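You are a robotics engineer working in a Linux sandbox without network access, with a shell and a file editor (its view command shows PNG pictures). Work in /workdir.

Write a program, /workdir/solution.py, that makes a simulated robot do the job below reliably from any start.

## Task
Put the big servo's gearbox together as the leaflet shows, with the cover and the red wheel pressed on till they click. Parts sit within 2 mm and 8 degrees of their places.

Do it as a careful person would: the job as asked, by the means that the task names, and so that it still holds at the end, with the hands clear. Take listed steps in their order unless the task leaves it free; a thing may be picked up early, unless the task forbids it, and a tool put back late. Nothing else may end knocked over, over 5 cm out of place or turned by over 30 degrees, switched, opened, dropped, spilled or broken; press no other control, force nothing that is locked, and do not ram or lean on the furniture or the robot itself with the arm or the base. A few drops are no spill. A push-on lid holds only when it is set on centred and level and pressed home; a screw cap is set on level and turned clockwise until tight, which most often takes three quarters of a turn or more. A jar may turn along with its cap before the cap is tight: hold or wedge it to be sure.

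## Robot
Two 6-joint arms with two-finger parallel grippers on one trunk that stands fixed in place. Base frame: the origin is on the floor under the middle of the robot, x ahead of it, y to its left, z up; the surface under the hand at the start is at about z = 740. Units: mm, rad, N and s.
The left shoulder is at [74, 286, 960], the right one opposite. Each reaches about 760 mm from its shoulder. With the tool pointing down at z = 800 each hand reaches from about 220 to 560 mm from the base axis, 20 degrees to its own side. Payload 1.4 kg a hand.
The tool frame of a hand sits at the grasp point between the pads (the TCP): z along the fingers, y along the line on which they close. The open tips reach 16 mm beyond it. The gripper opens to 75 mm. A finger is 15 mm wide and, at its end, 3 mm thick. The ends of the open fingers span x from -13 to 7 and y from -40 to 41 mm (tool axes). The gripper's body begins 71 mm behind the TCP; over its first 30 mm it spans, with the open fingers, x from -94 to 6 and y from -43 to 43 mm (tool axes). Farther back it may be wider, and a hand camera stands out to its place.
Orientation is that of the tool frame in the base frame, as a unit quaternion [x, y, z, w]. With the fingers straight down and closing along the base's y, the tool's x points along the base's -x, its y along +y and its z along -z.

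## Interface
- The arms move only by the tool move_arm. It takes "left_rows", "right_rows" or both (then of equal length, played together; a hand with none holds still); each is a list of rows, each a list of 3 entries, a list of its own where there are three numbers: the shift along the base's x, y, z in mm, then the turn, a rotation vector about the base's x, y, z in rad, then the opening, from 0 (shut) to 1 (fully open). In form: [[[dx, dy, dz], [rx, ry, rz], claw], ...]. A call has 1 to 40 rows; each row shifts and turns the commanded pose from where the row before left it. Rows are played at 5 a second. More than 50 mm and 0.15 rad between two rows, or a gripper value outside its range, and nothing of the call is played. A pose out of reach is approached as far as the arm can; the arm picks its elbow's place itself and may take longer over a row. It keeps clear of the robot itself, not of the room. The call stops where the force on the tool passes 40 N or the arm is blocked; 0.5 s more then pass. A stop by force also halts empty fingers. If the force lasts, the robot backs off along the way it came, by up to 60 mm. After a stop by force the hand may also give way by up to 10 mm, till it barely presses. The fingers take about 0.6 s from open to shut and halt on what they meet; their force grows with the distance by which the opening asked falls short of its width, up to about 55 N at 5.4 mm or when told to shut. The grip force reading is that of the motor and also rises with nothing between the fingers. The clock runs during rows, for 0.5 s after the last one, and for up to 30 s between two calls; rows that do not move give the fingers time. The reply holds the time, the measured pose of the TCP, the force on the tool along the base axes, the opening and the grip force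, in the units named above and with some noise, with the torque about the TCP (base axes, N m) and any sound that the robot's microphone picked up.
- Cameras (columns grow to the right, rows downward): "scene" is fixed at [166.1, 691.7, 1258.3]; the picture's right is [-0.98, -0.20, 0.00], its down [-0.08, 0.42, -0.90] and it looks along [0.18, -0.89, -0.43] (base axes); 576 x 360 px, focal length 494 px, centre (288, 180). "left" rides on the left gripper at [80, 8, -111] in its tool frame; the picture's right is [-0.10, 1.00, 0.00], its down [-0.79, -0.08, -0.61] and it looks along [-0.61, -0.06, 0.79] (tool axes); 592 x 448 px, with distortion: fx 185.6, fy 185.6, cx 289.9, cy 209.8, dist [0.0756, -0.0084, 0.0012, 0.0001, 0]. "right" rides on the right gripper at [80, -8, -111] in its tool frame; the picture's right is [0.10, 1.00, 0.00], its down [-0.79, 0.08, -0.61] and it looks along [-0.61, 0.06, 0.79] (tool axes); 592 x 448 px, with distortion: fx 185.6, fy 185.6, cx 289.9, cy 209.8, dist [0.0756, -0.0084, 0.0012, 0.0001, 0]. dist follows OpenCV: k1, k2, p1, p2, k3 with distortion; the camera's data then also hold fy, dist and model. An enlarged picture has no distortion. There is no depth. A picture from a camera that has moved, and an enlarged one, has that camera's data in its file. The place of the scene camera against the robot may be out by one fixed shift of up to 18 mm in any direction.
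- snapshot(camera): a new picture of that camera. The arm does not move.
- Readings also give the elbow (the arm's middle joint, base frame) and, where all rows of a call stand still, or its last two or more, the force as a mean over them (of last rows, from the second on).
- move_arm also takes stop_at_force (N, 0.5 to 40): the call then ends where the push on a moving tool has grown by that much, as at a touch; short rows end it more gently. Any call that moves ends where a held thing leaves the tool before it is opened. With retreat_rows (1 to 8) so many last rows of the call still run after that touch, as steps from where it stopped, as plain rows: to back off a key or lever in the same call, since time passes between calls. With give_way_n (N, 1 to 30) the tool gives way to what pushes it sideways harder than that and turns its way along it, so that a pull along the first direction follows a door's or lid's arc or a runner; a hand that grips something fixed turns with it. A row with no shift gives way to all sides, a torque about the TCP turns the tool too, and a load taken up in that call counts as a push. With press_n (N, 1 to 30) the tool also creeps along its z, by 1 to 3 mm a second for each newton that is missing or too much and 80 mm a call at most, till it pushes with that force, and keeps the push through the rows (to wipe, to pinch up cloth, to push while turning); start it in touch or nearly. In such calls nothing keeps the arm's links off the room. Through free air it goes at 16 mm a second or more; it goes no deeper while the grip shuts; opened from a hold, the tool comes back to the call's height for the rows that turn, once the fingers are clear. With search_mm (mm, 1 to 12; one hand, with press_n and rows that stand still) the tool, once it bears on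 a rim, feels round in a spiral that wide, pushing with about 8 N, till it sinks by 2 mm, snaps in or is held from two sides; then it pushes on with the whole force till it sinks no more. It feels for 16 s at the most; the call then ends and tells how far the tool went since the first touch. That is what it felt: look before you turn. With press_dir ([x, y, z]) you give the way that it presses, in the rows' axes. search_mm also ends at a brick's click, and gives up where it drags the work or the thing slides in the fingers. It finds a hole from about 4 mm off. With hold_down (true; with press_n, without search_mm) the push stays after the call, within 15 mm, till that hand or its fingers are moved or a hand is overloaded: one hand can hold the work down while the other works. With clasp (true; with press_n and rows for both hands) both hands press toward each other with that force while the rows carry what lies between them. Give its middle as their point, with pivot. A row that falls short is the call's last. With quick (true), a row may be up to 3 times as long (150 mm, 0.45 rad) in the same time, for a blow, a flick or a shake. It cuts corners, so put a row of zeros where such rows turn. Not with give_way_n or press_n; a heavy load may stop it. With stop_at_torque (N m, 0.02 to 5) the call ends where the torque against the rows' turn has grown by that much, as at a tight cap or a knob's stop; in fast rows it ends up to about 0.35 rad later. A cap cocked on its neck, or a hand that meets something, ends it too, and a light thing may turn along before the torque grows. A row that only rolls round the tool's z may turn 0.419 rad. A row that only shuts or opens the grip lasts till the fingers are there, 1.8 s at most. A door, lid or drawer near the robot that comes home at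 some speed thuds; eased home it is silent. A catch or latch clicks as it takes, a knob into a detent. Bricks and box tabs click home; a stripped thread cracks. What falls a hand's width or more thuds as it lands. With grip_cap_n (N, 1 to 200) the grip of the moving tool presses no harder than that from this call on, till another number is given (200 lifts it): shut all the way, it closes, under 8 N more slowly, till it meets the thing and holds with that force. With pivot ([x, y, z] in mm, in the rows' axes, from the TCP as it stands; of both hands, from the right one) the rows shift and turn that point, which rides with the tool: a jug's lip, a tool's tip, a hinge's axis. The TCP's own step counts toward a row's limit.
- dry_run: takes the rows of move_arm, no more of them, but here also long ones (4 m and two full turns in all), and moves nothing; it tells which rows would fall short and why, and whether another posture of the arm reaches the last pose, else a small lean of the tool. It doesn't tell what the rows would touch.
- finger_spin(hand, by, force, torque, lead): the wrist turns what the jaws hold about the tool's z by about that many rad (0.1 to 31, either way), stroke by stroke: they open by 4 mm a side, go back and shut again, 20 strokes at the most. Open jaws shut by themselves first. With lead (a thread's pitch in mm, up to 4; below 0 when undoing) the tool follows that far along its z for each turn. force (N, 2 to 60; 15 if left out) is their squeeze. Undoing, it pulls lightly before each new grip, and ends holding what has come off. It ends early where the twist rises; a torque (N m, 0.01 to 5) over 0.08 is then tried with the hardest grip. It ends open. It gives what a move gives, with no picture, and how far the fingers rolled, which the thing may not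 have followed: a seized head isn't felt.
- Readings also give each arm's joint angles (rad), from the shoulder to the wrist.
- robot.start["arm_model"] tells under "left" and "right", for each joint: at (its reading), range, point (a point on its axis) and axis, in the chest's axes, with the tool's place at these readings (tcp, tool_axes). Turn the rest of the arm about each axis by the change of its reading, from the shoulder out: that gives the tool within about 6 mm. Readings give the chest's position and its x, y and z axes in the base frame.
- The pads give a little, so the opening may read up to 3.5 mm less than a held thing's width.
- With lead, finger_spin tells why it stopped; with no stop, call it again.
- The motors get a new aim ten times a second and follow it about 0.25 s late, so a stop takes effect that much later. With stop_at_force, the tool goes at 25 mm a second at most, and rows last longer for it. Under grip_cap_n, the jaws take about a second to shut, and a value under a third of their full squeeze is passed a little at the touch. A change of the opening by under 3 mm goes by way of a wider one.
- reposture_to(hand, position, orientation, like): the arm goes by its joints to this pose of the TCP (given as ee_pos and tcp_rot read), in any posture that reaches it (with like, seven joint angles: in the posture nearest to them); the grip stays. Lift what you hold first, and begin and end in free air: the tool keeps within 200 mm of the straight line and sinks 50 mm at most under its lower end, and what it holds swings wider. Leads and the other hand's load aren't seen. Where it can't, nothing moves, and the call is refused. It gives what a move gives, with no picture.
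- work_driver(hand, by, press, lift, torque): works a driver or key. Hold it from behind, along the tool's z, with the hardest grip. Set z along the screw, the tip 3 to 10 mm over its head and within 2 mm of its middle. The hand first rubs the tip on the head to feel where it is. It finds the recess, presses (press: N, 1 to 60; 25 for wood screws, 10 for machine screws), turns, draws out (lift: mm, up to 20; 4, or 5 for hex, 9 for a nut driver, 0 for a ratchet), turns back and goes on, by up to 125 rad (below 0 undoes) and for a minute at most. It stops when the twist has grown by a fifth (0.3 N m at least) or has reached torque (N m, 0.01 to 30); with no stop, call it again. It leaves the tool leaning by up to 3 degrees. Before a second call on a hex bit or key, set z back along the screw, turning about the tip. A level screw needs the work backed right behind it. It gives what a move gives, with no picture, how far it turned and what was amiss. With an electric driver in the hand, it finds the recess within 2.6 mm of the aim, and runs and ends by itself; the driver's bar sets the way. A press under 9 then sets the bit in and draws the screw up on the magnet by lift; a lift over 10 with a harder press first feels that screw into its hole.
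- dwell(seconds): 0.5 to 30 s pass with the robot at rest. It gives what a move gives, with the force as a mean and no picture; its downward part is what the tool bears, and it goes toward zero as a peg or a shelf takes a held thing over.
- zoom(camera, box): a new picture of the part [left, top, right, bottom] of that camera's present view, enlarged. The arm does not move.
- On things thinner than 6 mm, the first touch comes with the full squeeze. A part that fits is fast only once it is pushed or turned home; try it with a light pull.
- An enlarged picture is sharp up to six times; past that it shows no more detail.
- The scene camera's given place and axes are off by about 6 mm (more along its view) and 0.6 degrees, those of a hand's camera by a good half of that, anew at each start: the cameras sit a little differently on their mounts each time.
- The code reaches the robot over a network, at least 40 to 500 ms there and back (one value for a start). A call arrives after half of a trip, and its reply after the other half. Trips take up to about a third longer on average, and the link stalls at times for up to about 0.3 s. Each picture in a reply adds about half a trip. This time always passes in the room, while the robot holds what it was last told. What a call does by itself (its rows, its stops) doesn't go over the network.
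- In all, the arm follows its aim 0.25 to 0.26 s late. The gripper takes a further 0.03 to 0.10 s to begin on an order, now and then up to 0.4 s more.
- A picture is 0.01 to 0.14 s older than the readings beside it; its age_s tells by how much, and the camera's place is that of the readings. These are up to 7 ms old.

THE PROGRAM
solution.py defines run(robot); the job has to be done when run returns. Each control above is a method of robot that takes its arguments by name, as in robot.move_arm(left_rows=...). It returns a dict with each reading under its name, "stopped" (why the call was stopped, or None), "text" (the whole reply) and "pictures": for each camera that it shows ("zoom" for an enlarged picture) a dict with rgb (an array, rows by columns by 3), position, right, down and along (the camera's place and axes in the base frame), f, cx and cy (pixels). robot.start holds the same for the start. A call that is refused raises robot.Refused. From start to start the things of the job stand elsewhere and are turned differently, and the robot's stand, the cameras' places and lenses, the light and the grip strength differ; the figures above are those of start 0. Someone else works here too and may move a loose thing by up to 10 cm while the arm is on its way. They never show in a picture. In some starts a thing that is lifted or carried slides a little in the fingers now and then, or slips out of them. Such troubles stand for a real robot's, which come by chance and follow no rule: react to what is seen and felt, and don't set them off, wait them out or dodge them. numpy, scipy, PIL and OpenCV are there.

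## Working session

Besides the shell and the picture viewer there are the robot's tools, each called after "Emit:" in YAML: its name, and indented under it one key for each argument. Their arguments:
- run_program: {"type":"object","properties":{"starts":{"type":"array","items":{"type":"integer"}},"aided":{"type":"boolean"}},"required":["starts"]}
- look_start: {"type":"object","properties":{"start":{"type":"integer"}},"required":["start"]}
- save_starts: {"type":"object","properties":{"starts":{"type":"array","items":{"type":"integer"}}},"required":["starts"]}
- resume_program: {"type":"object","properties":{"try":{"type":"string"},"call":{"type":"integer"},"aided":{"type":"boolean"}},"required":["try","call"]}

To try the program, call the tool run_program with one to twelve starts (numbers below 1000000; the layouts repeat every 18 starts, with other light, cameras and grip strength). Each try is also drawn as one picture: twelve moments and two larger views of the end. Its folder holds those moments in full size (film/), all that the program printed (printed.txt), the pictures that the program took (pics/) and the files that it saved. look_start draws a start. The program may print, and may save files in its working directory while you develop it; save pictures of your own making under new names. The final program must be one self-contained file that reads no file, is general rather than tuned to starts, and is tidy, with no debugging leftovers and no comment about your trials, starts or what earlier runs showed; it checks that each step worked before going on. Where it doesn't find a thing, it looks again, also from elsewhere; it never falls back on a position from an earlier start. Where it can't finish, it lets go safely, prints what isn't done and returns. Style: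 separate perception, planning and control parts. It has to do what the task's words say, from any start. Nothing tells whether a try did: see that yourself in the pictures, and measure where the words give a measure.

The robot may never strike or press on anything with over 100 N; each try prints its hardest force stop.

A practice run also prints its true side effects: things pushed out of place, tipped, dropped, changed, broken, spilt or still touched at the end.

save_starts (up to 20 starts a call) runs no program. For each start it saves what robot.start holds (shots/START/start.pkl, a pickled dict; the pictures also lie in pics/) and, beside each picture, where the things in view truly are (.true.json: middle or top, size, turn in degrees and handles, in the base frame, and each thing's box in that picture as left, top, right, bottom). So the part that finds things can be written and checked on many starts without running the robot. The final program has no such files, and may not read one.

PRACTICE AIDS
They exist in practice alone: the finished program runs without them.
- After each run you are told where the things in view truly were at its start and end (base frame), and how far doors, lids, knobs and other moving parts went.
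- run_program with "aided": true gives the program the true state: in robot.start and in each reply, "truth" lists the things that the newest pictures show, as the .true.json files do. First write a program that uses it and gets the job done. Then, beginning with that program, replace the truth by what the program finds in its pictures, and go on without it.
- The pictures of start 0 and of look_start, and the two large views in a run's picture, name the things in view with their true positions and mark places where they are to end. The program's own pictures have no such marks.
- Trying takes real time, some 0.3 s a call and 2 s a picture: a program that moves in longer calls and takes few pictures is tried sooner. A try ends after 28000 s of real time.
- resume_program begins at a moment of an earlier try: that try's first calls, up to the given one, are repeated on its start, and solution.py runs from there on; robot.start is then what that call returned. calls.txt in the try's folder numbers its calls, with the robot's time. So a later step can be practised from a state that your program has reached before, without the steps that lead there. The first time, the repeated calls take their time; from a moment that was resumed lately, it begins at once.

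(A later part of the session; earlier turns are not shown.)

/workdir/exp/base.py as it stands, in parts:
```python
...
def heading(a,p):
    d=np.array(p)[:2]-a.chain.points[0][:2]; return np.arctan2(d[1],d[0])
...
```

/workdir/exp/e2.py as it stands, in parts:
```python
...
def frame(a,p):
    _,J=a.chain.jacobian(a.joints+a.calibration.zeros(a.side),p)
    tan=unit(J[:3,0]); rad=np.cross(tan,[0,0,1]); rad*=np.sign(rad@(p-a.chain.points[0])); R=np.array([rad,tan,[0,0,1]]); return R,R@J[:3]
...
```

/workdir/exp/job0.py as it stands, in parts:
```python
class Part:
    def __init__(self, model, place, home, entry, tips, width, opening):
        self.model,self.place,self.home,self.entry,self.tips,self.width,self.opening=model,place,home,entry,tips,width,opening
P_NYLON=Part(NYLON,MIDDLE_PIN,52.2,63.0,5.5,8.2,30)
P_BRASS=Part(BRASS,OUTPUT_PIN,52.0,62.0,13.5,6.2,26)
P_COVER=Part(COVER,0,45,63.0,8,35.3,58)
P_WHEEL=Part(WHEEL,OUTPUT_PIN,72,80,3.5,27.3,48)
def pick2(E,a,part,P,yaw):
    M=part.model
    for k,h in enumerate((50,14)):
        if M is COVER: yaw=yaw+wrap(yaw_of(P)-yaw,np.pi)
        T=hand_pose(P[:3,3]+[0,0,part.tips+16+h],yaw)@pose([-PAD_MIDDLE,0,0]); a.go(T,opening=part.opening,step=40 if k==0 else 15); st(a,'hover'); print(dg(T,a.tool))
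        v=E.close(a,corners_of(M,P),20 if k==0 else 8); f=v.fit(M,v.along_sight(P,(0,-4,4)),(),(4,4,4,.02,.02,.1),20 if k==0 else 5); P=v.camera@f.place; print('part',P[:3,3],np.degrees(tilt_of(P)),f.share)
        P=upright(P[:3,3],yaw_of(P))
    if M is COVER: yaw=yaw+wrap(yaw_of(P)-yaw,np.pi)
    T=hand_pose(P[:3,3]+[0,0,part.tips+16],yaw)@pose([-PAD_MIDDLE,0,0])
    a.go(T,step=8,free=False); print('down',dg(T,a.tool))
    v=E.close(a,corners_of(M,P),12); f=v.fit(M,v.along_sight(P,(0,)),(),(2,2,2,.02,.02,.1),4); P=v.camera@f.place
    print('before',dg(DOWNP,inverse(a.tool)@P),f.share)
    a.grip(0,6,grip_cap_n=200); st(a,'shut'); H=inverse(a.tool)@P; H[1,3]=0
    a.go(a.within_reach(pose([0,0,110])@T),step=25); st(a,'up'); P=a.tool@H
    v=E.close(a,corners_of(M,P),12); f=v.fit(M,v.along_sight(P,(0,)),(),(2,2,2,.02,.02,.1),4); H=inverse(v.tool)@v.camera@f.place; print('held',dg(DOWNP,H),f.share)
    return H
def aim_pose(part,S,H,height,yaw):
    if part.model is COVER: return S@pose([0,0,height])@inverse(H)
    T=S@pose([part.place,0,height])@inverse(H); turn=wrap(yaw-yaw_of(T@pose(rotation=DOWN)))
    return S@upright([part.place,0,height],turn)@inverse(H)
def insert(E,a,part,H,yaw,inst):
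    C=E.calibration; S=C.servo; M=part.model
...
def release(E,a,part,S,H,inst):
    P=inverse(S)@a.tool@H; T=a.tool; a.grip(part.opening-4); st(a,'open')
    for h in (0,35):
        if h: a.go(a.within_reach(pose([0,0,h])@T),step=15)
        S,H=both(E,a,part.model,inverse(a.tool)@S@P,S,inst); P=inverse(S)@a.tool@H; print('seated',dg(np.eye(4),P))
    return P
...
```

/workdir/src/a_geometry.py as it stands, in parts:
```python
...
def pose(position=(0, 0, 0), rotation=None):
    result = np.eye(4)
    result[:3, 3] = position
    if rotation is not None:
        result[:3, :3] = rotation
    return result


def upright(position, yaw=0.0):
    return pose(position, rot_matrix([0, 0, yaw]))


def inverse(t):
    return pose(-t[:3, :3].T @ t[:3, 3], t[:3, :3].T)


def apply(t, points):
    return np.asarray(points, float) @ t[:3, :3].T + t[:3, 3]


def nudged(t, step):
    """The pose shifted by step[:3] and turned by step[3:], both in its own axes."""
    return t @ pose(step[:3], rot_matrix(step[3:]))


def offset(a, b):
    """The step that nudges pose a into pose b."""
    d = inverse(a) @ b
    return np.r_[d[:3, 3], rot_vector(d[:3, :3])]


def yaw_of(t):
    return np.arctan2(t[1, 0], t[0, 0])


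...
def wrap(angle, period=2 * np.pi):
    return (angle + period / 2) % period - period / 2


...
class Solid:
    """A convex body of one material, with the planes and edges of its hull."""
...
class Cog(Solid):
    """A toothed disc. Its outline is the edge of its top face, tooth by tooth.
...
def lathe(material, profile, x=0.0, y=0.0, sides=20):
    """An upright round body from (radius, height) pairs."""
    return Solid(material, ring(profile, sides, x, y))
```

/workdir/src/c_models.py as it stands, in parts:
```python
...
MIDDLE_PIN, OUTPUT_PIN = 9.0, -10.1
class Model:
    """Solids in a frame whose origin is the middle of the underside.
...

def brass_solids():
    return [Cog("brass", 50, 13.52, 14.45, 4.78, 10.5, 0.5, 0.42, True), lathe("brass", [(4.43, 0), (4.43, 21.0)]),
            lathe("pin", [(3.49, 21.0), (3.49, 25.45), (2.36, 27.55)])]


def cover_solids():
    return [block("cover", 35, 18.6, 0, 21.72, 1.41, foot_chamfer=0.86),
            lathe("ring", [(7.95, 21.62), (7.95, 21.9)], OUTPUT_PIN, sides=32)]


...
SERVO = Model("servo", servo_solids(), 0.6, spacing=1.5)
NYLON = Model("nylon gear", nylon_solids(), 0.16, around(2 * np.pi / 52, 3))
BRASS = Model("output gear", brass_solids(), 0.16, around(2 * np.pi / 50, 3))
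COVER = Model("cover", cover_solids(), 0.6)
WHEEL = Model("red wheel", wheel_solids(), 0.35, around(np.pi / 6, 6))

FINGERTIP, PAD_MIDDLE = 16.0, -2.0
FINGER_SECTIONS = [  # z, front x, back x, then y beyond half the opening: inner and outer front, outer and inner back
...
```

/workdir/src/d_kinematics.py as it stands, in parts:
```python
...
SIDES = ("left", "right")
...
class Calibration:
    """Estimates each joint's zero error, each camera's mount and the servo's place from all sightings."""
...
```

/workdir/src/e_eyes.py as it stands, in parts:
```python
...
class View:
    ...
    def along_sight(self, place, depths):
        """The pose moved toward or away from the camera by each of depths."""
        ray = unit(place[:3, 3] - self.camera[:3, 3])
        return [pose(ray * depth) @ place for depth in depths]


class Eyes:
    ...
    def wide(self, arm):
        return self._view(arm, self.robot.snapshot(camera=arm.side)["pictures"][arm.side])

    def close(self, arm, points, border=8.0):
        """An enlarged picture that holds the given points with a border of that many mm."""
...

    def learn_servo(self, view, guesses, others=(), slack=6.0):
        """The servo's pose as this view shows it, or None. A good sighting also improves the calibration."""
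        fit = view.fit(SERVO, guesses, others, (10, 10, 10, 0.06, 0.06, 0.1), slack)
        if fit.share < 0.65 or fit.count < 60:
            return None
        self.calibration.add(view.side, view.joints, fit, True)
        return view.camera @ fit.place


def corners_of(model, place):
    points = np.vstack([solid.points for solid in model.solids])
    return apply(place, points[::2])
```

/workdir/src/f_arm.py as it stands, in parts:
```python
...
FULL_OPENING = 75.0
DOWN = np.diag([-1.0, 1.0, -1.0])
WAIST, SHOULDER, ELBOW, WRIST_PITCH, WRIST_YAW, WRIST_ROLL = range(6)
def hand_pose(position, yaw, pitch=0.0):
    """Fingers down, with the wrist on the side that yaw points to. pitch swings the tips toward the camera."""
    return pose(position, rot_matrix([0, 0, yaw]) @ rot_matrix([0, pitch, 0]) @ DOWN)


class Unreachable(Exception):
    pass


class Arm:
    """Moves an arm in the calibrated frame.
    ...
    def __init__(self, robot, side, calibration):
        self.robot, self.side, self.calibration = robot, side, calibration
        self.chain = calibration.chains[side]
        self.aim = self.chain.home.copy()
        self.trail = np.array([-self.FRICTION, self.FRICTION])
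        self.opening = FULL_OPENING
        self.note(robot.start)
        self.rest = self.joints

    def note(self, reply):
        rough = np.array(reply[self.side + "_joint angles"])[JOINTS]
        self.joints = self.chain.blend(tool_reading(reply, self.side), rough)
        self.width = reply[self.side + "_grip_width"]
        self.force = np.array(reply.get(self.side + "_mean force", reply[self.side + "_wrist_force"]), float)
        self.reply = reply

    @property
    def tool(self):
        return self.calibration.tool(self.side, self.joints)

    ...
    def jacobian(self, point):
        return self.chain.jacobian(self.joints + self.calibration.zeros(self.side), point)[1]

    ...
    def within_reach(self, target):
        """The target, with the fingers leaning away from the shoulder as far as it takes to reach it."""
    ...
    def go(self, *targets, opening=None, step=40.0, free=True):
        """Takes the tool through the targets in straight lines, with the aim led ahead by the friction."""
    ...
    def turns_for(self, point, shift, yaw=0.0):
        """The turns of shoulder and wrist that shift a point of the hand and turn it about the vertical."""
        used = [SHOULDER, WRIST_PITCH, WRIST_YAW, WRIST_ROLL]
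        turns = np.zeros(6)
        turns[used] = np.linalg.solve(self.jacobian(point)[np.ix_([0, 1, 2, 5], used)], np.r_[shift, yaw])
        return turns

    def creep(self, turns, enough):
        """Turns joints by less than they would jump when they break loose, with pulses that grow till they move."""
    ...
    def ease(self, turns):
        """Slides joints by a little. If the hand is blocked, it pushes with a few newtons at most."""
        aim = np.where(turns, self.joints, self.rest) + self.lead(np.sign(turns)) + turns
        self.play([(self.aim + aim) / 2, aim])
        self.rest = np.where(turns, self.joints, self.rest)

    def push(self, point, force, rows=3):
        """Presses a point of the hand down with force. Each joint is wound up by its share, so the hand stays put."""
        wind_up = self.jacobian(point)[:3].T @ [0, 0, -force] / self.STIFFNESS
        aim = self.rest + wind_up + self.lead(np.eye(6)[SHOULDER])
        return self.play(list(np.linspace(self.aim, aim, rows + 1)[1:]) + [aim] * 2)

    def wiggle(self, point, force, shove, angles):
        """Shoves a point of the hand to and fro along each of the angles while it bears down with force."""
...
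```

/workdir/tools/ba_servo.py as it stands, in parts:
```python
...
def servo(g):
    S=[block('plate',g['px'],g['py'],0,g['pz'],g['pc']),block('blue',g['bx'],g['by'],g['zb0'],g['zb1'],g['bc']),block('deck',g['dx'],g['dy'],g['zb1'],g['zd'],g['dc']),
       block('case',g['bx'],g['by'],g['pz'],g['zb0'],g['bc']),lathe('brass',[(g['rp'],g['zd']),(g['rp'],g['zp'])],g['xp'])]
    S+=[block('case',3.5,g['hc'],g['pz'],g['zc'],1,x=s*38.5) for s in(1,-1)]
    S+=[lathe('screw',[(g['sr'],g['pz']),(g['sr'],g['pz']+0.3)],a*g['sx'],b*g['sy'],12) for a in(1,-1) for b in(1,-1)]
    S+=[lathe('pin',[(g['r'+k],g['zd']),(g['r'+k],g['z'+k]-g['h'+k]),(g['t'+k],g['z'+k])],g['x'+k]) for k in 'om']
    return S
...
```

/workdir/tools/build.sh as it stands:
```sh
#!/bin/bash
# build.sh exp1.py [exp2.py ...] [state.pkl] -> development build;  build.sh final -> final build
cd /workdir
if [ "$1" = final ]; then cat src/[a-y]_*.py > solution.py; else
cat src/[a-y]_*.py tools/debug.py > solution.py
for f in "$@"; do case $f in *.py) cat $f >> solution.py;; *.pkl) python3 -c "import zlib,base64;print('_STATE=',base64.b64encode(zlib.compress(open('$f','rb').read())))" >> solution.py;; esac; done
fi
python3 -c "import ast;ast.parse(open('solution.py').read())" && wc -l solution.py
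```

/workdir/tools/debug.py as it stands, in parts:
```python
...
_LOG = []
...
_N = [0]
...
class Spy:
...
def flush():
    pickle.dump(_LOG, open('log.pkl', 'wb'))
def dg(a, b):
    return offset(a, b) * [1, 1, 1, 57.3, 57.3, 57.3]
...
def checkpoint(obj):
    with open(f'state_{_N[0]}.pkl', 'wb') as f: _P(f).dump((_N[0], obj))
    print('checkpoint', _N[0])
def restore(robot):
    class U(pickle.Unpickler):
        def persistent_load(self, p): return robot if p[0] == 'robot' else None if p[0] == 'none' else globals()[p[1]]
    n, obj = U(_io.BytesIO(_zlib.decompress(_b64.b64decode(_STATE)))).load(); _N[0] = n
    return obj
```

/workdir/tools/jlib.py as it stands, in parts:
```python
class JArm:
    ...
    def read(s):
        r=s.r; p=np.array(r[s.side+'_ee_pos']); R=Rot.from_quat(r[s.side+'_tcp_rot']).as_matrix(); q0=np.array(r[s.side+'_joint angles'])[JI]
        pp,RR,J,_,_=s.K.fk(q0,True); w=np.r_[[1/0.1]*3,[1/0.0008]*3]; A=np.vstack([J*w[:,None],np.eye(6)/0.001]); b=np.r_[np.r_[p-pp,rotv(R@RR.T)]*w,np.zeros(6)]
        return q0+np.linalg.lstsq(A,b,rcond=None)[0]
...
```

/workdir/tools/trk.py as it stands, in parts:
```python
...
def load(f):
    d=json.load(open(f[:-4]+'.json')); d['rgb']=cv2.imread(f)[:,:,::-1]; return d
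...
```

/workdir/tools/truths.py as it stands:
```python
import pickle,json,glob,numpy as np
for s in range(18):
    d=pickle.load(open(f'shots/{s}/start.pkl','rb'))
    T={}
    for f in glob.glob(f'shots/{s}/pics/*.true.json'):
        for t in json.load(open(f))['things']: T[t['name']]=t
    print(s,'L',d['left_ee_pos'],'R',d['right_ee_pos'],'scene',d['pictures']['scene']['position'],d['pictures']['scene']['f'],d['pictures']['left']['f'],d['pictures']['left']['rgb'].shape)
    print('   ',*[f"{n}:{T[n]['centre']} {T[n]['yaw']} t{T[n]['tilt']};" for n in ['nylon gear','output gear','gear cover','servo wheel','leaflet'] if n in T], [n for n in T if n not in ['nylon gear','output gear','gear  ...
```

```bash
cd /workdir && python3 - <<'E'
import pickle,json,glob
L=pickle.load(open('runs/023_start0/log.pkl','rb'))
for e in L:
    if e.get('call')==213 and e['kind']!='match': print({k:v for k,v in e['reply'].items() if k not in('truth',)})
for f in glob.glob('shots/0/pics/*scene*.true.json'):
    for t in json.load(open(f))['things']: print(t)
E
python3 tools/truths.py | grep -v "^[0-9]" | sed 's/ t0//g; s/\.0//g; s/nylon gear/N/; s/output gear/B/; s/gear cover/C/; s/servo wheel/W/; s/leaflet/L/' | cut -c1-170; grep -n "part\|held" runs/019_start0/printed.txt | head -8;  cat exp/e6.py
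```

```text
{'stopped': None, 'text': "time: 378.2\nleft_ee_pos: [380.1, -25.4, 803.1]\nleft_tcp_rot: [0.68, 0.732, -0.032, -0.038]\nleft_wrist_force: [-1.3, 4.1, 24.4]\nleft_mean force: [-1.94, 3.61, 25.07]\nleft_ft_torque: [-0.81, -0.63, -0.18]\nleft_grip_width: 37.2\nleft_grasp_force: 54.8\nleft_joint angles: [0.827, 1.119, 0.0, 0.824, 1.267, 1.501, -0.672]\nleft_elbow: [233.5, 110.6, 1074.9]\nright_ee_pos: [263.0, -400.3, 987.8]\nright_tcp_rot: [0.222, 0.975, -0.002, 0.008]\nright_wrist_force: [0.3, 0.6, 0.4]\nright_mean force: [0.19, -0.22, 0.01]\nright_ft_torque: [0.01, 0.0, -0.02]\nright_grip_width: 23.8\nright_grasp_force: 0.1\nright_joint angles: [-0.457, -0.023, 0.0, 1.815, 1.332, 1.571, -0.009]\nright_elbow: [71.1, -307.4, 1224.2]\nleft joints allow a turn about the tool's z of: [1.396, -2.793]\nchest position: [-0.4, 0.3, 959.9]\nchest axes: [[1.0, 0.0, 0.0004], [0.0, 1.0, -0.0002], [-0.0004, 0.0002, 1.0]]\nheard: snap", 'time': 378.2, 'left_ee_pos': [380.1, -25.4, 803.1], 'left_tcp_rot': [0.68, 0.732, -0.032, -0.038], 'left_wrist_force': [-1.3, 4.1, 24.4], 'left_mean force': [-1.94, 3.61, 25.07], 'left_ft_torque': [-0.81, -0.63, -0.18], 'left_grip_width': 37.2, 'left_grasp_force': 54.8, 'left_joint angles': [0.827, 1.119, 0.0, 0.824, 1.267, 1.501, -0.672], 'left_elbow': [233.5, 110.6, 1074.9], 'right_ee_pos': [263.0, -400.3, 987.8], 'right_tcp_rot': [0.222, 0.975, -0.002, 0.008], 'right_wrist_force': [0.3, 0.6, 0.4], 'right_mean force': [0.19, -0.22, 0.01], 'right_ft_torque': [0.01, 0.0, -0.02], 'right_grip_width': 23.8, 'right_grasp_force': 0.1, 'right_joint angles': [-0.457, -0.023, 0.0, 1.815, 1.332, 1.571, -0.009], 'right_elbow': [71.1, -307.4, 1224.2], "left joints allow a turn about the tool's z of": [1.396, -2.793], 'chest position': [-0.4, 0.3, 959.9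], 'chest axes': [[1.0, 0.0, 0.0004], [0.0, 1.0, -0.0002], [-0.0004, 0.0002, 1.0]], 'heard': 'snap'}
{'name': 'nylon gear', 'centre': [366.0, -244.0, 746.0], 'size': [25.0, 25.0, 12.0], 'yaw': -35.0, 'tilt': 0, 'foot_top_z': [740.0, 752.0], 'box': [283, 205, 296, 214]}
{'name': 'output gear', 'centre': [247.0, 86.0, 753.0], 'size': [27.0, 27.0, 27.0], 'yaw': -68.0, 'tilt': 0, 'foot_top_z': [740.0, 767.0], 'box': [312, 303, 331, 322]}
{'name': 'gear cover', 'centre': [244.0, -28.0, 751.0], 'size': [70.0, 38.0, 22.0], 'yaw': 28.0, 'tilt': 0, 'foot_top_z': [740.0, 762.0], 'box': [311, 257, 355, 285]}
{'name': 'servo wheel', 'centre': [459.0, -116.0, 745.0], 'size': [30.0, 30.0, 11.0], 'yaw': -132.0, 'tilt': 0, 'foot_top_z': [740.0, 751.0], 'box': [224, 229, 239, 239]}
{'name': 'new propeller', 'centre': [345.0, -350.0, 746.0], 'size': [176.0, 21.0, 12.0], 'yaw': 0.0, 'tilt': 0, 'foot_top_z': [740.0, 752.0], 'box': [271, 184, 344, 193]}
{'name': 'spinner nut', 'centre': [280.0, -415.0, 755.0], 'size': [26.0, 26.0, 31.0], 'yaw': -90.0, 'tilt': 0, 'foot_top_z': [740.0, 771.0], 'box': [332, 169, 343, 183]}
{'name': 'cracked propeller', 'centre': [215.0, -490.0, 746.0], 'size': [176.0, 21.0, 12.0], 'yaw': -90.0, 'tilt': 0, 'foot_top_z': [740.0, 752.0], 'box': [361, 155, 371, 183]}
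{'name': 'leaflet', 'centre': [659.0, -6.0, 873.0], 'size': [420.0, 193.0, 265.0], 'yaw': -103.0, 'tilt': 0, 'foot_top_z': [740.0, 1005.0], 'box': [0, 89, 215, 346]}
    N:[366, -244, 746] -35; B:[247, 86, 753] -68; C:[244, -28, 751] 28; W:[459, -116, 745] -132; L:[659, -6, 873] -103; []
    N:[364, 137, 746] -130; B:[253, 131, 753] -154; C:[343, -61, 751] 88; W:[475, -87, 745] 116; L:[654, 98, 873] -87; []
    N:[449, -1, 746] -82; B:[427, -132, 753] 44; C:[286, -46, 751] -3; W:[277, 43, 745] -145; L:[608, -29, 873] -97; []
    N:[463, 45, 746] -131; B:[487, 230, 753] 122; C:[284, -7, 751] 2; W:[249, -81, 745] 23; L:[650, 46, 873] -85; []
    N:[336, 87, 746] -97; B:[251, -38, 753] 142; C:[392, -179, 751] 117; W:[475, -68, 745] -54; L:[660, 8, 873] -91; []
    N:[227, 57, 746] 66; B:[337, 84, 753] -85; C:[234, -36, 751] -83; W:[305, -82, 745] 106; L:[610, -19, 873] -89; []
    N:[561, 45, 746] 130; B:[359, -26, 753] -62; C:[384, 76, 751] 34; W:[523, -55, 745] 70; []
    N:[260, -214, 746] 84; B:[300, -70, 753] 146; C:[384, 38, 751] -71; W:[308, -148, 745] 162; L:[602, -86, 873] -104; []
    N:[483, 53, 746] -99; B:[278, 78, 753] 64; C:[362, -149, 751] 40; W:[329, 165, 745] 60; L:[641, -2, 873] -84; []
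    N:[437, -53, 746] 140; B:[398, 255, 753] 56; C:[276, -56, 751] 13; W:[359, 139, 745] 8; L:[702, 42, 873] -101; []
    N:[410, 149, 746] -168; B:[359, 121, 753] 119; C:[517, 9, 751] -118; W:[367, -54, 745] -90; []
    N:[301, 34, 746] 161; B:[365, -131, 753] 135; C:[399, -275, 751] 89; W:[324, -272, 745] 118; L:[673, -121, 873] -92; []
    N:[418, -94, 746] -107; B:[497, -119, 753] 36; C:[517, 16, 751] -72; W:[319, 40, 745] 172; L:[680, 37, 873] -89; ['scrap tray', 'plywood rib']
    N:[312, -20, 746] -38; B:[510, -96, 753] -163; C:[320, -167, 751] 76; W:[432, -252, 745] 0; L:[665, -82, 873] -92; []
    N:[417, -235, 746] 67; B:[392, -162, 753] 38; C:[253, -147, 751] -76; W:[283, -59, 745] 134; L:[634, -520, 873] -90; []
    N:[485, -117, 746] 80; B:[317, 15, 753] 39; C:[353, -211, 751] 102; W:[346, 140, 745] 170; L:[661, -61, 873] -78; []
    N:[366, 12, 746] -93; B:[310, 209, 753] 90; C:[277, -41, 751] 111; W:[432, 42, 745] -154; L:[640, 107, 873] -88; []
    N:[452, -144, 746] -71; B:[412, 13, 753] 61; C:[424, 156, 751] 20; W:[347, 79, 745] 65; L:[721, 11, 873] -92; []
1:held [  3.61   0.06 -28.36   0.45   0.43  47.42] 0.9125
2:high #135 rel [-2.16  1.88 95.75] rot [  -3.23   -0.74 -116.92] u [-10.16  28.46 -22.51   7.54  -9.2  -18.65] F -1.1 held [  3.86   0.07 -28.77   0.71   0.76]
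3:mid #137 rel [ 0.1   1.06 75.75] rot [   0.38   -0.33 -117.21] u [ -9.8   26.11 -19.84  13.43  -4.7  -16.83] F -0.4 held [  3.77   0.06 -28.94   0.83   1.15]
4:low #139 rel [-2.2   0.09 68.18] rot [  -0.17    0.08 -117.02] u [ -8.74   0.65  25.47 -18.36 -10.03  -0.06] F 0.8 held [  3.73   0.05 -28.88   0.77   1.31]
6:tap #141 rel [-0.4  -1.81 68.01] rot [   0.18    0.05 -116.72] u [ 0.91  0.22 -3.75 -0.32 -1.8  -1.03] F -1.0 held [  3.59   0.03 -28.88   0.88   1.59]
9:tap #143 rel [-2.92 -0.52 68.08] rot [   0.03    0.1  -117.17] u [-3.48 -1.16 -0.67  2.56 -0.17 -0.94] F 0.1 held [  3.58   0.   -28.86   0.75   1.69]
12:tap #145 rel [-1.97  0.38 68.3 ] rot [   0.53    0.27 -117.08] u [-1.12 -0.18 -2.64 -4.56 -0.2  -1.33] F -1.3 held [  3.59   0.01 -28.91   0.67   1.85]
15:tap #147 rel [-2.09  0.34 68.6 ] rot [   0.33    0.5  -117.12] u [ 0.51 -0.27 -2.37  0.56  0.07 -0.4 ] F -0.6 held [  3.53  -0.02 -28.7    0.46   1.75]
VERBOSE=0
def run(robot):
    robot=Spy(robot)
    try:
        C,E,A,H=restore(robot); a=A['left']; inst=[(NYLON,pose([MIDDLE_PIN,0,52.2]))]; H=pose([0,0,-3])@H; P=a.tool@H; M=BRASS
        v=E.close(a,corners_of(M,P),12); f=v.fit(M,v.along_sight(P,(0,)),(),(2,2,2,.02,.02,.1),4); H=inverse(v.tool)@v.camera@f.place; print('held',dg(DOWNP,H),f.share)
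        S,H=insert(E,a,P_BRASS,H,heading(a,C.servo[:3,3])-0.5,inst)
        release(E,a,P_BRASS,S,H,inst)
        checkpoint((C,E,A))
    finally: flush()
```

```bash
cd /workdir && python3 - <<'E'
s=open('src/c_models.py').read()
old=s[s.index('def brass_solids'):s.index('def cover_solids')]
s=s.replace(old,'''def brass_solids():
    return [Cog("brass", 50, 13.35, 14.26, 4.72, 10.36, 0.5, 0.42, True), lathe("brass", [(4.37, 0), (4.37, 20.7)]),
            lathe("pin", [(3.45, 20.7), (3.45, 25.1), (2.33, 27.2)])]


''')
s=s.replace('''FINGERTIP, PAD_MIDDLE''','''
class Part:
    """A part and how it is fitted. Heights are those of its underside, in the servo's frame.

    It may first touch the servo at touch, has to be centred at gate and ends at home.
    The fingertips hold it at tips above its underside, where it is width wide.
    """

    def __init__(self, model, x, touch, gate, home, tips, width, opening, snaps=False):
        self.model, self.name, self.round = model, model.name, model is not COVER
        self.x, self.touch, self.gate, self.home = x, touch, gate, home
        self.tips, self.width, self.opening, self.snaps = tips, width, opening, snaps
        self.seat = pose([x, 0, home])


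PARTS = [Part(NYLON, MIDDLE_PIN, 63.0, 63.0, 52.2, 5.5, 10.9, 30),
         Part(BRASS, OUTPUT_PIN, 62.0, 62.0, 52.2, 13.5, 8.8, 26),
         Part(COVER, 0.0, 63.0, 59.5, 45.6, 8.0, 38.0, 58, snaps=True),
         Part(WHEEL, OUTPUT_PIN, 80.0, 80.0, 72.0, 3.5, 30.0, 48, snaps=True)]


def assembled(parts):
    """The servo with these parts in their seats."""
    added = [Solid(solid.material, apply(part.seat, solid.points)) for part in parts for solid in part.model.solids]
    return Model("servo", SERVO.solids + added, SERVO.grain, spacing=SERVO.spacing)


FINGERTIP, PAD_MIDDLE''')
open('src/c_models.py','w').write(s)
s=open('src/e_eyes.py').read()
s=s.replace('''    def learn_servo(self, view, guesses, others=(), slack=6.0):''','''    def learn_servo(self, view, guesses, others=(), slack=6.0, model=SERVO):''').replace("view.fit(SERVO, guesses","view.fit(model, guesses")
s+='''

class Lost(Exception):
    """A thing is not where it was expected."""


class Watch:
    """Follows a part in a hand, and the servo below it, through the camera of that hand."""

    FIRM = (0.08, 0.08, 0.08, 0.002, 0.002, 0.05)
    LOOSE = (3, 3, 3, 0.05, 0.05, 0.1)
    BODY = np.array([[x, y, z] for x in (-35, 35) for y in (-19, 19) for z in (24, 50)])

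    def __init__(self, eyes, arm, model, in_hand, assembly):
        self.eyes, self.arm, self.model, self.assembly = eyes, arm, model, assembly
        self.in_hand = self.reference = in_hand
        self.servo = eyes.calibration.servo

    @property
    def place(self):
        return self.arm.tool @ self.in_hand

    @property
    def relative(self):
        """The part's pose in the servo's frame."""
        return inverse(self.servo) @ self.place

    def _follow_part(self, view, others, afresh):
        expected = view.tool @ self.reference
        if not afresh:
            fit = view.fit(self.model, [expected], others, self.FIRM, 1.5, 0.72)
            self.in_hand = inverse(view.tool) @ view.camera @ fit.place
            if fit.share > 0.66 and np.linalg.norm(offset(self.reference, self.in_hand)[:3]) < 0.8:
                return
        fit = view.fit(self.model, view.along_sight(expected, (0, 3, -3)), others, self.LOOSE, 8, 0.8)
        if fit.share < 0.55:
            raise Lost(f"the {self.model.name} is not seen in the hand")
        self.in_hand = self.reference = inverse(view.tool) @ view.camera @ fit.place

    def look_at_part(self):
        self._follow_part(self.eyes.close(self.arm, corners_of(self.model, self.place), 12), (), True)

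    def look(self, afresh=False):
        """Measures the part and the servo in one picture."""
        view = self.eyes.close(self.arm, np.vstack([corners_of(self.model, self.place), apply(self.servo, self.BODY)]), 4)
        self._follow_part(view, [(self.assembly, self.servo)], afresh)
        hiding = [(self.model, self.place)]
        level = upright(self.servo[:3, 3], yaw_of(self.servo))
        fit = view.fit(self.assembly, [level], hiding, (2, 2, 2, 0.005, 0.005, 0.02), 6, 0.7)
        if fit.share < 0.5:
            raise Lost("the servo is not seen under the hand")
        self.servo = view.camera @ fit.place
        return self.relative
'''
open('src/e_eyes.py','w').write(s)
s=open('src/f_arm.py').read()
s=s.replace("        self.opening = FULL_OPENING\n","        self.opening = FULL_OPENING\n        self.heard = \"\"\n")
s=s.replace("        self.reply = reply\n","        self.heard += str(reply.get(\"heard\", \"\"))\n        self.reply = reply\n")
open('src/f_arm.py','w').write(s)
E
cat > src/i_fitter.py <<'E'


# ======================================================================================
# Control: putting a held part into its seat
# ======================================================================================

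class Stuck(Exception):
    pass


class Fitter:
    """Lowers a held part onto the servo by eye, and presses it home if it snaps."""

    TOLERANCE = 0.6
    OFFSETS = [(0, 0), (0, 0), (1, 0), (-1, 0), (0, 1), (0, -1)]

    def __init__(self, arm, part, watch, yaw):
        self.arm, self.part, self.watch, self.yaw = arm, part, watch, yaw

    @property
    def height(self):
        return self.watch.relative[2, 3]

    def tool_for(self, height):
        """The tool pose that holds the part level over its seat."""
        above = self.watch.servo @ pose([self.part.x, 0, height])
        if self.part.round:
            above = nudged(above, [0, 0, 0, 0, 0, wrap(self.yaw - hand_yaw(above @ inverse(self.watch.in_hand)))])
        return above @ inverse(self.watch.in_hand)

    def approach(self):
        self.arm.go(self.arm.within_reach(self.tool_for(self.part.touch + 30)))
        self.watch.look()
        self.arm.go(self.tool_for(self.part.touch + 12), step=12)
        self.watch.look()

    def _correction(self, shift):
        """The joint turns that take the part to its gate, and how many mm each of them makes."""
        here = self.watch.place[:3, 3]
        goal = apply(self.watch.servo, [self.part.x + shift[0], shift[1], min(self.part.gate, self.height)])
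        turns = self.arm.turns_for(here, goal - here, 0 if self.part.round else -yaw_of(self.watch.relative))
        lever = np.linalg.norm(self.arm.jacobian(here)[:3], axis=0)
        lever[WRIST_ROLL] = 1e-6 if self.part.round else 30
        return turns, lever

    def enter(self, shift):
        """Steers the part over its gate and lowers it. True once it has passed."""
        self.arm.go(self.tool_for(self.part.touch + 4), step=6, free=False)
        self.watch.look()
        blocked = 0
        for _ in range(14):
            before = self.height
            if before < self.part.gate - 2.5:
                return True
            turns, lever = self._correction(shift)
            off = np.abs(turns * lever)[WRIST_PITCH:]
            if blocked == 2 or off.max() > 6 or before > self.part.touch + 15:
                break
            if off.max() > self.TOLERANCE:
                turns *= np.abs(turns * lever) > self.TOLERANCE / 2
                turns[SHOULDER] = -0.004 * (before < self.part.touch + 0.5)
                self.arm.creep(turns, self.TOLERANCE / 2 / lever)
                self.watch.look()
            else:
                self.arm.ease(np.eye(6)[SHOULDER] * (turns[SHOULDER] + 0.010))
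                self.watch.look()
                blocked += before - self.height < 0.7
        return False

    def sink(self):
        """Slides the part down its guide, rocking it where it catches. True once it rests on its seat."""
        shoves = [4, 6, 7, 8, 8]
        for _ in range(12):
            before, point = self.height, self.watch.place[:3, 3]
            if before < self.part.home + (3.5 if self.part.snaps else 1.5):
                return True
            turns = self.arm.turns_for(point, [0, 0, -min(before - self.part.home + 1, 6)])
            self.arm.ease(turns * np.isin(range(6), [SHOULDER, WRIST_PITCH]))
            self.watch.look()
            if before - self.height < 0.7:
                if not shoves:
                    break
                self.arm.wiggle(point, 2.0, shoves.pop(0), len(shoves) * 0.6 + np.array([0, np.pi / 2]))
                self.watch.look()
        return False

    def press(self):
        """Presses harder and harder until the part is heard to snap in."""
        for force in (10, 18, 23, 27, 30, 33, 36):
            if self.snapped:
                break
            self.arm.push(self.watch.place[:3, 3], force, 2)
        self.arm.push(self.watch.place[:3, 3], 0, 2)
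        return self.snapped

    @property
    def snapped(self):
        return "snap" in self.arm.heard or "click" in self.arm.heard

    def fit(self):
        self.approach()
        self.arm.heard = ""
        for shift in self.OFFSETS:
            if self.enter(shift) and self.sink() and (not self.part.snaps or self.press()):
                return
            self.arm.go(pose([0, 0, self.part.touch + 10 - self.height]) @ self.arm.tool, step=6, free=False)
            self.watch.look(afresh=True)
        raise Stuck(f"the {self.part.name} does not go into its seat")
E
python3 - <<'E'
s=open('/workdir/src/f_arm.py').read()
s=s.replace('''class Unreachable''','''def hand_yaw(tool):
    return yaw_of(tool @ pose(rotation=DOWN))


class Unreachable''')
open('/workdir/src/f_arm.py','w').write(s)
s=open('/workdir/tools/debug.py').read()
s+='''
def _trace(cls, name, after):
    inner = getattr(cls, name)
    def outer(self, *a, **k):
        r = inner(self, *a, **k); after(self, r, *a, **k); return r
    setattr(cls, name, outer)
_ACT = []
for _m in ('go', 'creep', 'ease', 'wiggle', 'push', 'grip'):
    _trace(Arm, _m, lambda s, r, *a, _m=_m, **k: _ACT.append(_m + (f"{a[1]:.0f}={s.force[2]:.0f}" if _m == 'push' else '')))
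def _looked(w, r=None, *a, **k):
    x = [p.x for p in PARTS if p.model is w.model][0]; rel = w.relative; sh = [f"{e['share']:.2f}" for e in _LOG[-4:] if e['kind'] == 'match' and e['call'] == _N[0]]
    print(f"#{_N[0]} {w.model.name[:5]} {','.join(_ACT):12s}", *(['rel', rel[:3, 3] - [x, 0, 0], 'tilt', np.degrees(rel[2, :2]).round(1), f'yaw {np.degrees(yaw_of(rel)):.1f}'] if r is not None else []), f'F {w.arm.force[2]:.0f} held', dg(pose(rotation=DOWN), w.in_hand)[:3], np.degrees(w.in_hand[:2, 2]).round(1), f'w {w.arm.width}', *sh); _ACT.clear()
_trace(Watch, 'look', _looked); _trace(Watch, 'look_at_part', _looked)
'''
open('/workdir/tools/debug.py','w').write(s)
E
cd /workdir; cat > exp/e9.py <<'E'
VERBOSE=0
def run(robot):
    robot=Spy(robot)
    try:
        C,E,A=restore(robot)
        for a in A.values(): a.heard=''; a.rest=a.joints; a.trail=getattr(a,'trail',np.array([-a.FRICTION,a.FRICTION]))
        a=A['left']; p=[260,400,980]; a.go(a.within_reach(pose([0,0,60])@a.tool),hand_pose(p,heading(a,p)))
        a=A['right']; part=PARTS[3]; P=upright([459,-116,740],0)
        part.entry=part.touch; part.place=part.x
        H=pick2(E,a,part,P,heading(a,P[:3,3]))
        checkpoint((C,E,A,H))
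        W=Watch(E,a,part.model,H,assembled(PARTS[:3])); F=Fitter(a,part,W,heading(a,C.servo[:3,3]))
        try: F.fit()
        except Stuck as e: print(e)
        W.look(); checkpoint((C,E,A,W))
        release(E,a,part,W.servo,W.in_hand,[(p.model,p.seat) for p in PARTS[:3]])
        checkpoint((C,E,A))
    finally: flush()
E
sed -i '1,7d' exp/job0.py; head -3 exp/job0.py; tools/build.sh exp/base.py exp/job0.py exp/e9.py runs/023_start0/state_220.pkl
```

```text
def pick2(E,a,part,P,yaw):
    M=part.model
    for k,h in enumerate((50,14)):
1219 solution.py
```

Emit:
resume_program:
  try: "023_start0"
  call: 220
  aided: true

```text
start 0: the program ran to its end; ended at 461 s after 42 calls; force stops 0; side effects: none; picture: runs/024_start0/film.png
truly, at the start (base frame, mm): nylon gear middle [366.0, -244.0, 746.0], turned -35.0 degrees; output gear middle [247.0, 86.0, 753.0], turned -68.0 degrees; gear cover middle [244.0, -28.0, 751.0], turned 28.0 degrees; servo wheel middle [459.0, -116.0, 745.0], turned -132.0 degrees; new propeller middle [345.0, -350.0, 746.0], turned 0.0 degrees; spinner nut middle [280.0, -415.0, 755.0], turned -90.0 degrees; cracked propeller middle [215.0, -490.0, 746.0], turned -90.0 degrees; leaflet middle [659.0, -6.0, 873.0], turned -103.0 degrees
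truly, at the end (base frame, mm): output gear middle [385.0, -40.0, 806.0], turned -92.0 degrees; gear cover middle [385.0, -30.0, 797.0], turned -89.0 degrees; servo wheel middle [385.0, -40.0, 818.0], turned -117.0 degrees; leaflet middle [659.0, -6.0, 873.0], turned -103.0 degrees; new propeller middle [345.0, -350.0, 746.0], turned 0.0 degrees; spinner nut middle [280.0, -415.0, 755.0], turned -90.0 degrees
hover #222 t 398 [ 456.34 -115.49  809.64] e [ -3.18 -36.91  35.8  -28.98  10.34  15.27] F [-3.5 -2.1 -0.2] w 47.9 0.2
[ 0.2   1.58 -0.14 -0.15 -0.41 -0.29]
part [ 452.72 -120.56  736.99] 0.30914238892219925 0.9519230769230769
hover #224 t 402 [ 449.72 -121.75  770.47] e [  6.99 -30.04 -13.39  18.59  -1.31  -2.68] F [-0.4  0.5  1. ] w 47.9 0.0
[ 1.22  0.17  0.02 -0.08  0.27 -0.16]
part [ 454.2  -122.74  736.88] 0.18918353787543288 0.7980769230769231
down [-4.   -1.19 -1.93 -0.01 -0.88 -0.24]
before [ -2.34   1.5  -20.61  -0.39   1.05 -37.79] 0.7115384615384616
shut #228 t 408 [ 457.07 -122.78  758.68] e [ 0.54 -4.06  3.35 -1.82 -0.88 -1.2 ] F [-0.9  -0.16  0.77] w 28.4 54.7
up #229 t 411 [ 450.99 -124.9   863.31] e [ -1.53  19.72  41.49 -30.24  -1.54 -13.91] F [ 0.   0.2 -1.3] w 28.4 54.2
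held [ -1.84  -0.07 -20.76  -1.18   0.77 -37.49] 0.8022598870056498
checkpoint 230
#232 red w go,go,go,go,grip,go,go rel [  0.09   2.54 103.66] tilt [-0.5 -0.4] yaw -87.4 F 0 held [ -1.9   -0.06 -20.8 ] [-1.1  0.9] w 28.4 0.93 0.79
#234 red w go           rel [ 1.52  0.24 91.56] tilt [-0.1 -0.1] yaw -87.5 F 1 held [ -1.89  -0.06 -20.79] [-1.1  0.8] w 28.4 0.94 0.78
#236 red w go           rel [ 0.5   0.74 83.44] tilt [0.1 0. ] yaw -87.1 F 1 held [ -1.9   -0.05 -20.78] [-1.1  0.8] w 28.4 0.94 0.77
#243 red w creep        rel [ 1.15 -1.98 82.54] tilt [0.7 0.1] yaw -87.1 F -0 held [ -1.93  -0.06 -20.83] [-1.1  0.9] w 28.4 0.92 0.77
#250 red w creep        rel [ 0.74 -1.58 83.08] tilt [0.6 0.1] yaw -87.1 F -1 held [ -1.9   -0.06 -20.79] [-1.1  0.8] w 28.4 0.94 0.78
#252 red w ease         rel [-0.47 -0.05 77.56] tilt [ 0.  -0.4] yaw -87.3 F 0 held [ -1.88  -0.06 -20.77] [-1.1  0.8] w 28.4 0.94 0.77
#254 red w ease         rel [-0.74  0.23 76.37] tilt [-0.1 -0.5] yaw -87.3 F 0 held [ -1.9   -0.04 -20.78] [-1.   0.9] w 28.4 0.96 0.79
   #255 text: heard: snap
#256 red w ease         rel [ 0.62 -0.64 70.92] tilt [-0.2 -0.3] yaw -87.2 F 0 held [ -1.89  -0.04 -20.77] [-1.1  0.9] w 28.4 0.97 0.79
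#258 red w push0=3      rel [ 0.63 -0.67 70.93] tilt [-0.2 -0.3] yaw -87.2 F 3 held [ -1.9   -0.05 -20.78] [-1.1  0.9] w 28.4 0.95 0.78
checkpoint 258
open #259 t 456 [383.44 -44.85 831.53] e [-0.06 -2.95  4.92 -1.55 -3.37 -0.64] F [-0.28 -0.68 -0.02] w 44.3 0.1
seated [ -9.99  -0.23  71.54   0.59   0.1  -87.03]
seated [-10.18  -0.07  71.92   0.77   0.12 -87.  ]
checkpoint 262
```

```bash
cd /workdir && head -c 5000 runs/024_start0/printed.txt
```

```text
hover #222 t 398 [ 456.34 -115.49  809.64] e [ -3.18 -36.91  35.8  -28.98  10.34  15.27] F [-3.5 -2.1 -0.2] w 47.9 0.2
[ 0.2   1.58 -0.14 -0.15 -0.41 -0.29]
part [ 452.72 -120.56  736.99] 0.30914238892219925 0.9519230769230769
hover #224 t 402 [ 449.72 -121.75  770.47] e [  6.99 -30.04 -13.39  18.59  -1.31  -2.68] F [-0.4  0.5  1. ] w 47.9 0.0
[ 1.22  0.17  0.02 -0.08  0.27 -0.16]
part [ 454.2  -122.74  736.88] 0.18918353787543288 0.7980769230769231
down [-4.   -1.19 -1.93 -0.01 -0.88 -0.24]
before [ -2.34   1.5  -20.61  -0.39   1.05 -37.79] 0.7115384615384616
shut #228 t 408 [ 457.07 -122.78  758.68] e [ 0.54 -4.06  3.35 -1.82 -0.88 -1.2 ] F [-0.9  -0.16  0.77] w 28.4 54.7
up #229 t 411 [ 450.99 -124.9   863.31] e [ -1.53  19.72  41.49 -30.24  -1.54 -13.91] F [ 0.   0.2 -1.3] w 28.4 54.2
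held [ -1.84  -0.07 -20.76  -1.18   0.77 -37.49] 0.8022598870056498
checkpoint 230
#232 red w go,go,go,go,grip,go,go rel [  0.09   2.54 103.66] tilt [-0.5 -0.4] yaw -87.4 F 0 held [ -1.9   -0.06 -20.8 ] [-1.1  0.9] w 28.4 0.93 0.79
#234 red w go           rel [ 1.52  0.24 91.56] tilt [-0.1 -0.1] yaw -87.5 F 1 held [ -1.89  -0.06 -20.79] [-1.1  0.8] w 28.4 0.94 0.78
#236 red w go           rel [ 0.5   0.74 83.44] tilt [0.1 0. ] yaw -87.1 F 1 held [ -1.9   -0.05 -20.78] [-1.1  0.8] w 28.4 0.94 0.77
#243 red w creep        rel [ 1.15 -1.98 82.54] tilt [0.7 0.1] yaw -87.1 F -0 held [ -1.93  -0.06 -20.83] [-1.1  0.9] w 28.4 0.92 0.77
#250 red w creep        rel [ 0.74 -1.58 83.08] tilt [0.6 0.1] yaw -87.1 F -1 held [ -1.9   -0.06 -20.79] [-1.1  0.8] w 28.4 0.94 0.78
#252 red w ease         rel [-0.47 -0.05 77.56] tilt [ 0.  -0.4] yaw -87.3 F 0 held [ -1.88  -0.06 -20.77] [-1.1  0.8] w 28.4 0.94 0.77
#254 red w ease         rel [-0.74  0.23 76.37] tilt [-0.1 -0.5] yaw -87.3 F 0 held [ -1.9   -0.04 -20.78] [-1.   0.9] w 28.4 0.96 0.79
   #255 text: heard: snap
#256 red w ease         rel [ 0.62 -0.64 70.92] tilt [-0.2 -0.3] yaw -87.2 F 0 held [ -1.89  -0.04 -20.77] [-1.1  0.9] w 28.4 0.97 0.79
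#258 red w push0=3      rel [ 0.63 -0.67 70.93] tilt [-0.2 -0.3] yaw -87.2 F 3 held [ -1.9   -0.05 -20.78] [-1.1  0.9] w 28.4 0.95 0.78
checkpoint 258
open #259 t 456 [383.44 -44.85 831.53] e [-0.06 -2.95  4.92 -1.55 -3.37 -0.64] F [-0.28 -0.68 -0.02] w 44.3 0.1
seated [ -9.99  -0.23  71.54   0.59   0.1  -87.03]
seated [-10.18  -0.07  71.92   0.77   0.12 -87.  ]
checkpoint 262
```

View /workdir/runs/024_start0/film.png

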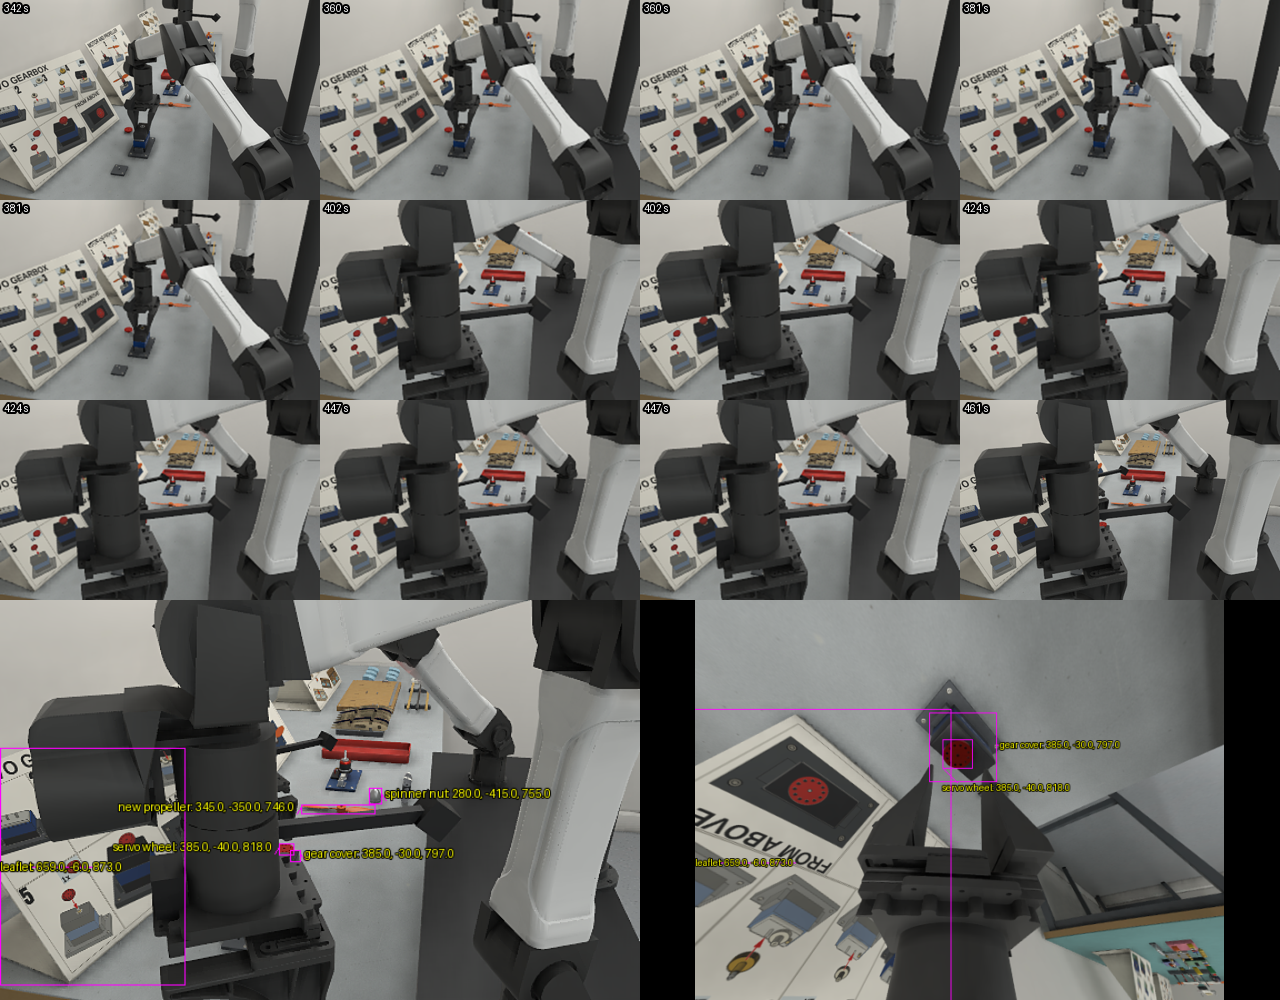

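```bash
cd /workdir && python3 tools/truths.py | grep "^[0-9]" | cut -c1-150 | head -18; cat > exp/s1.py <<'E'
def run(robot):
    robot=Spy(robot)
    try:
        C=Calibration(robot.start); E=Eyes(robot,C); A={s:Arm(robot,s,C) for s in SIDES}; V=[]
        order=sorted(SIDES,key=lambda s:-abs(A[s].tool[1,3]))
        for s in order:
            sg=1 if s=='left' else -1
            A[s].go(hand_pose([285,170*sg,1000],0,-0.15),opening=75)
        for s,sg in(('left',1),('right',-1)):
            a=A[s]
            v=E.close(a,[[x,y*sg,740] for x in(200,580) for y in(-40,340)],0); V.append((s,v.joints))
        pickle.dump((V,robot.truth,{k:v for k,v in robot.start.items()}),open('survey.pkl','wb'))
    finally: flush()
E
tools/build.sh exp/s1.py
```

```text
0 L [269.2, 49.0, 1010.7] R [336.2, -204.3, 979.4] scene [ 166.1  691.7 1258.3] 494.5 185.6 (448, 592, 3)
1 L [297.8, 146.8, 979.6] R [266.2, -67.9, 1016.0] scene [-140.2 1071.  1217.3] 494.5 185.6 (448, 592, 3)
2 L [265.1, 70.5, 1005.4] R [302.8, -133.7, 979.9] scene [ 147.1  687.6 1167. ] 494.5 185.6 (448, 592, 3)
3 L [301.9, 140.9, 1019.3] R [264.6, -64.1, 979.6] scene [  28.8 -631.6 1202.8] 494.5 185.6 (448, 592, 3)
4 L [315.2, 102.3, 979.8] R [301.6, -137.2, 979.3] scene [ -18.4 -705.5 1233.5] 494.5 185.6 (448, 592, 3)
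5 L [257.0, 84.2, 1001.7] R [294.8, -153.2, 979.1] scene [  11.8 -729.6 1114. ] 494.5 185.6 (448, 592, 3)
6 L [299.8, 145.1, 1004.3] R [316.4, -105.3, 979.3] scene [-116.4 1006.4 1270.9] 494.5 185.6 (448, 592, 3)
7 L [271.8, 32.4, 981.6] R [284.5, -272.6, 1022.5] scene [ 145.2  630.1 1185.3] 494.5 185.6 (448, 592, 3)
8 L [290.2, 164.9, 1009.2] R [309.2, -120.2, 979.7] scene [ -56.2  666.6 1097.1] 494.5 185.6 (448, 592, 3)
9 L [353.3, 276.2, 979.0] R [315.6, -102.5, 979.8] scene [   8.9  800.6 1049.4] 494.5 185.6 (448, 592, 3)
10 L [328.2, 223.5, 977.9] R [266.1, -44.3, 979.7] scene [ 129.1 -627.  1089.9] 494.5 185.6 (448, 592, 3)
11 L [272.5, -4.6, 982.0] R [324.0, -318.1, 979.0] scene [  72.2  585.2 1072.9] 494.5 185.6 (448, 592, 3)
12 L [262.6, 70.6, 979.7] R [251.4, -474.0, 1015.2] scene [  82.9  639.8 1209.9] 494.5 185.6 (448, 592, 3)
13 L [268.7, 50.5, 980.9] R [351.5, -272.0, 979.6] scene [ 121.  -801.3 1185.5] 494.5 185.6 (448, 592, 3)
14 L [269.9, -13.4, 982.0] R [288.6, -268.8, 978.3] scene [ 314.5  691.2 1132.5] 494.5 185.6 (448, 592, 3)
15 L [310.5, 118.3, 980.0] R [324.6, -223.0, 1010.5] scene [ 106.8 -774.6 1098.9] 494.5 185.6 (448, 592, 3)
16 L [319.1, 236.4, 1001.8] R [260.4, -77.6, 978.6] scene [  38.1  748.7 1218.1] 494.5 185.6 (448, 592, 3)
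17 L [312.0, 120.4, 979.6] R [306.3, -125.1, 979.2] scene [ 219.4  700.4 1239.7] 494.5 185.6 (448, 592, 3)
1115 solution.py
```

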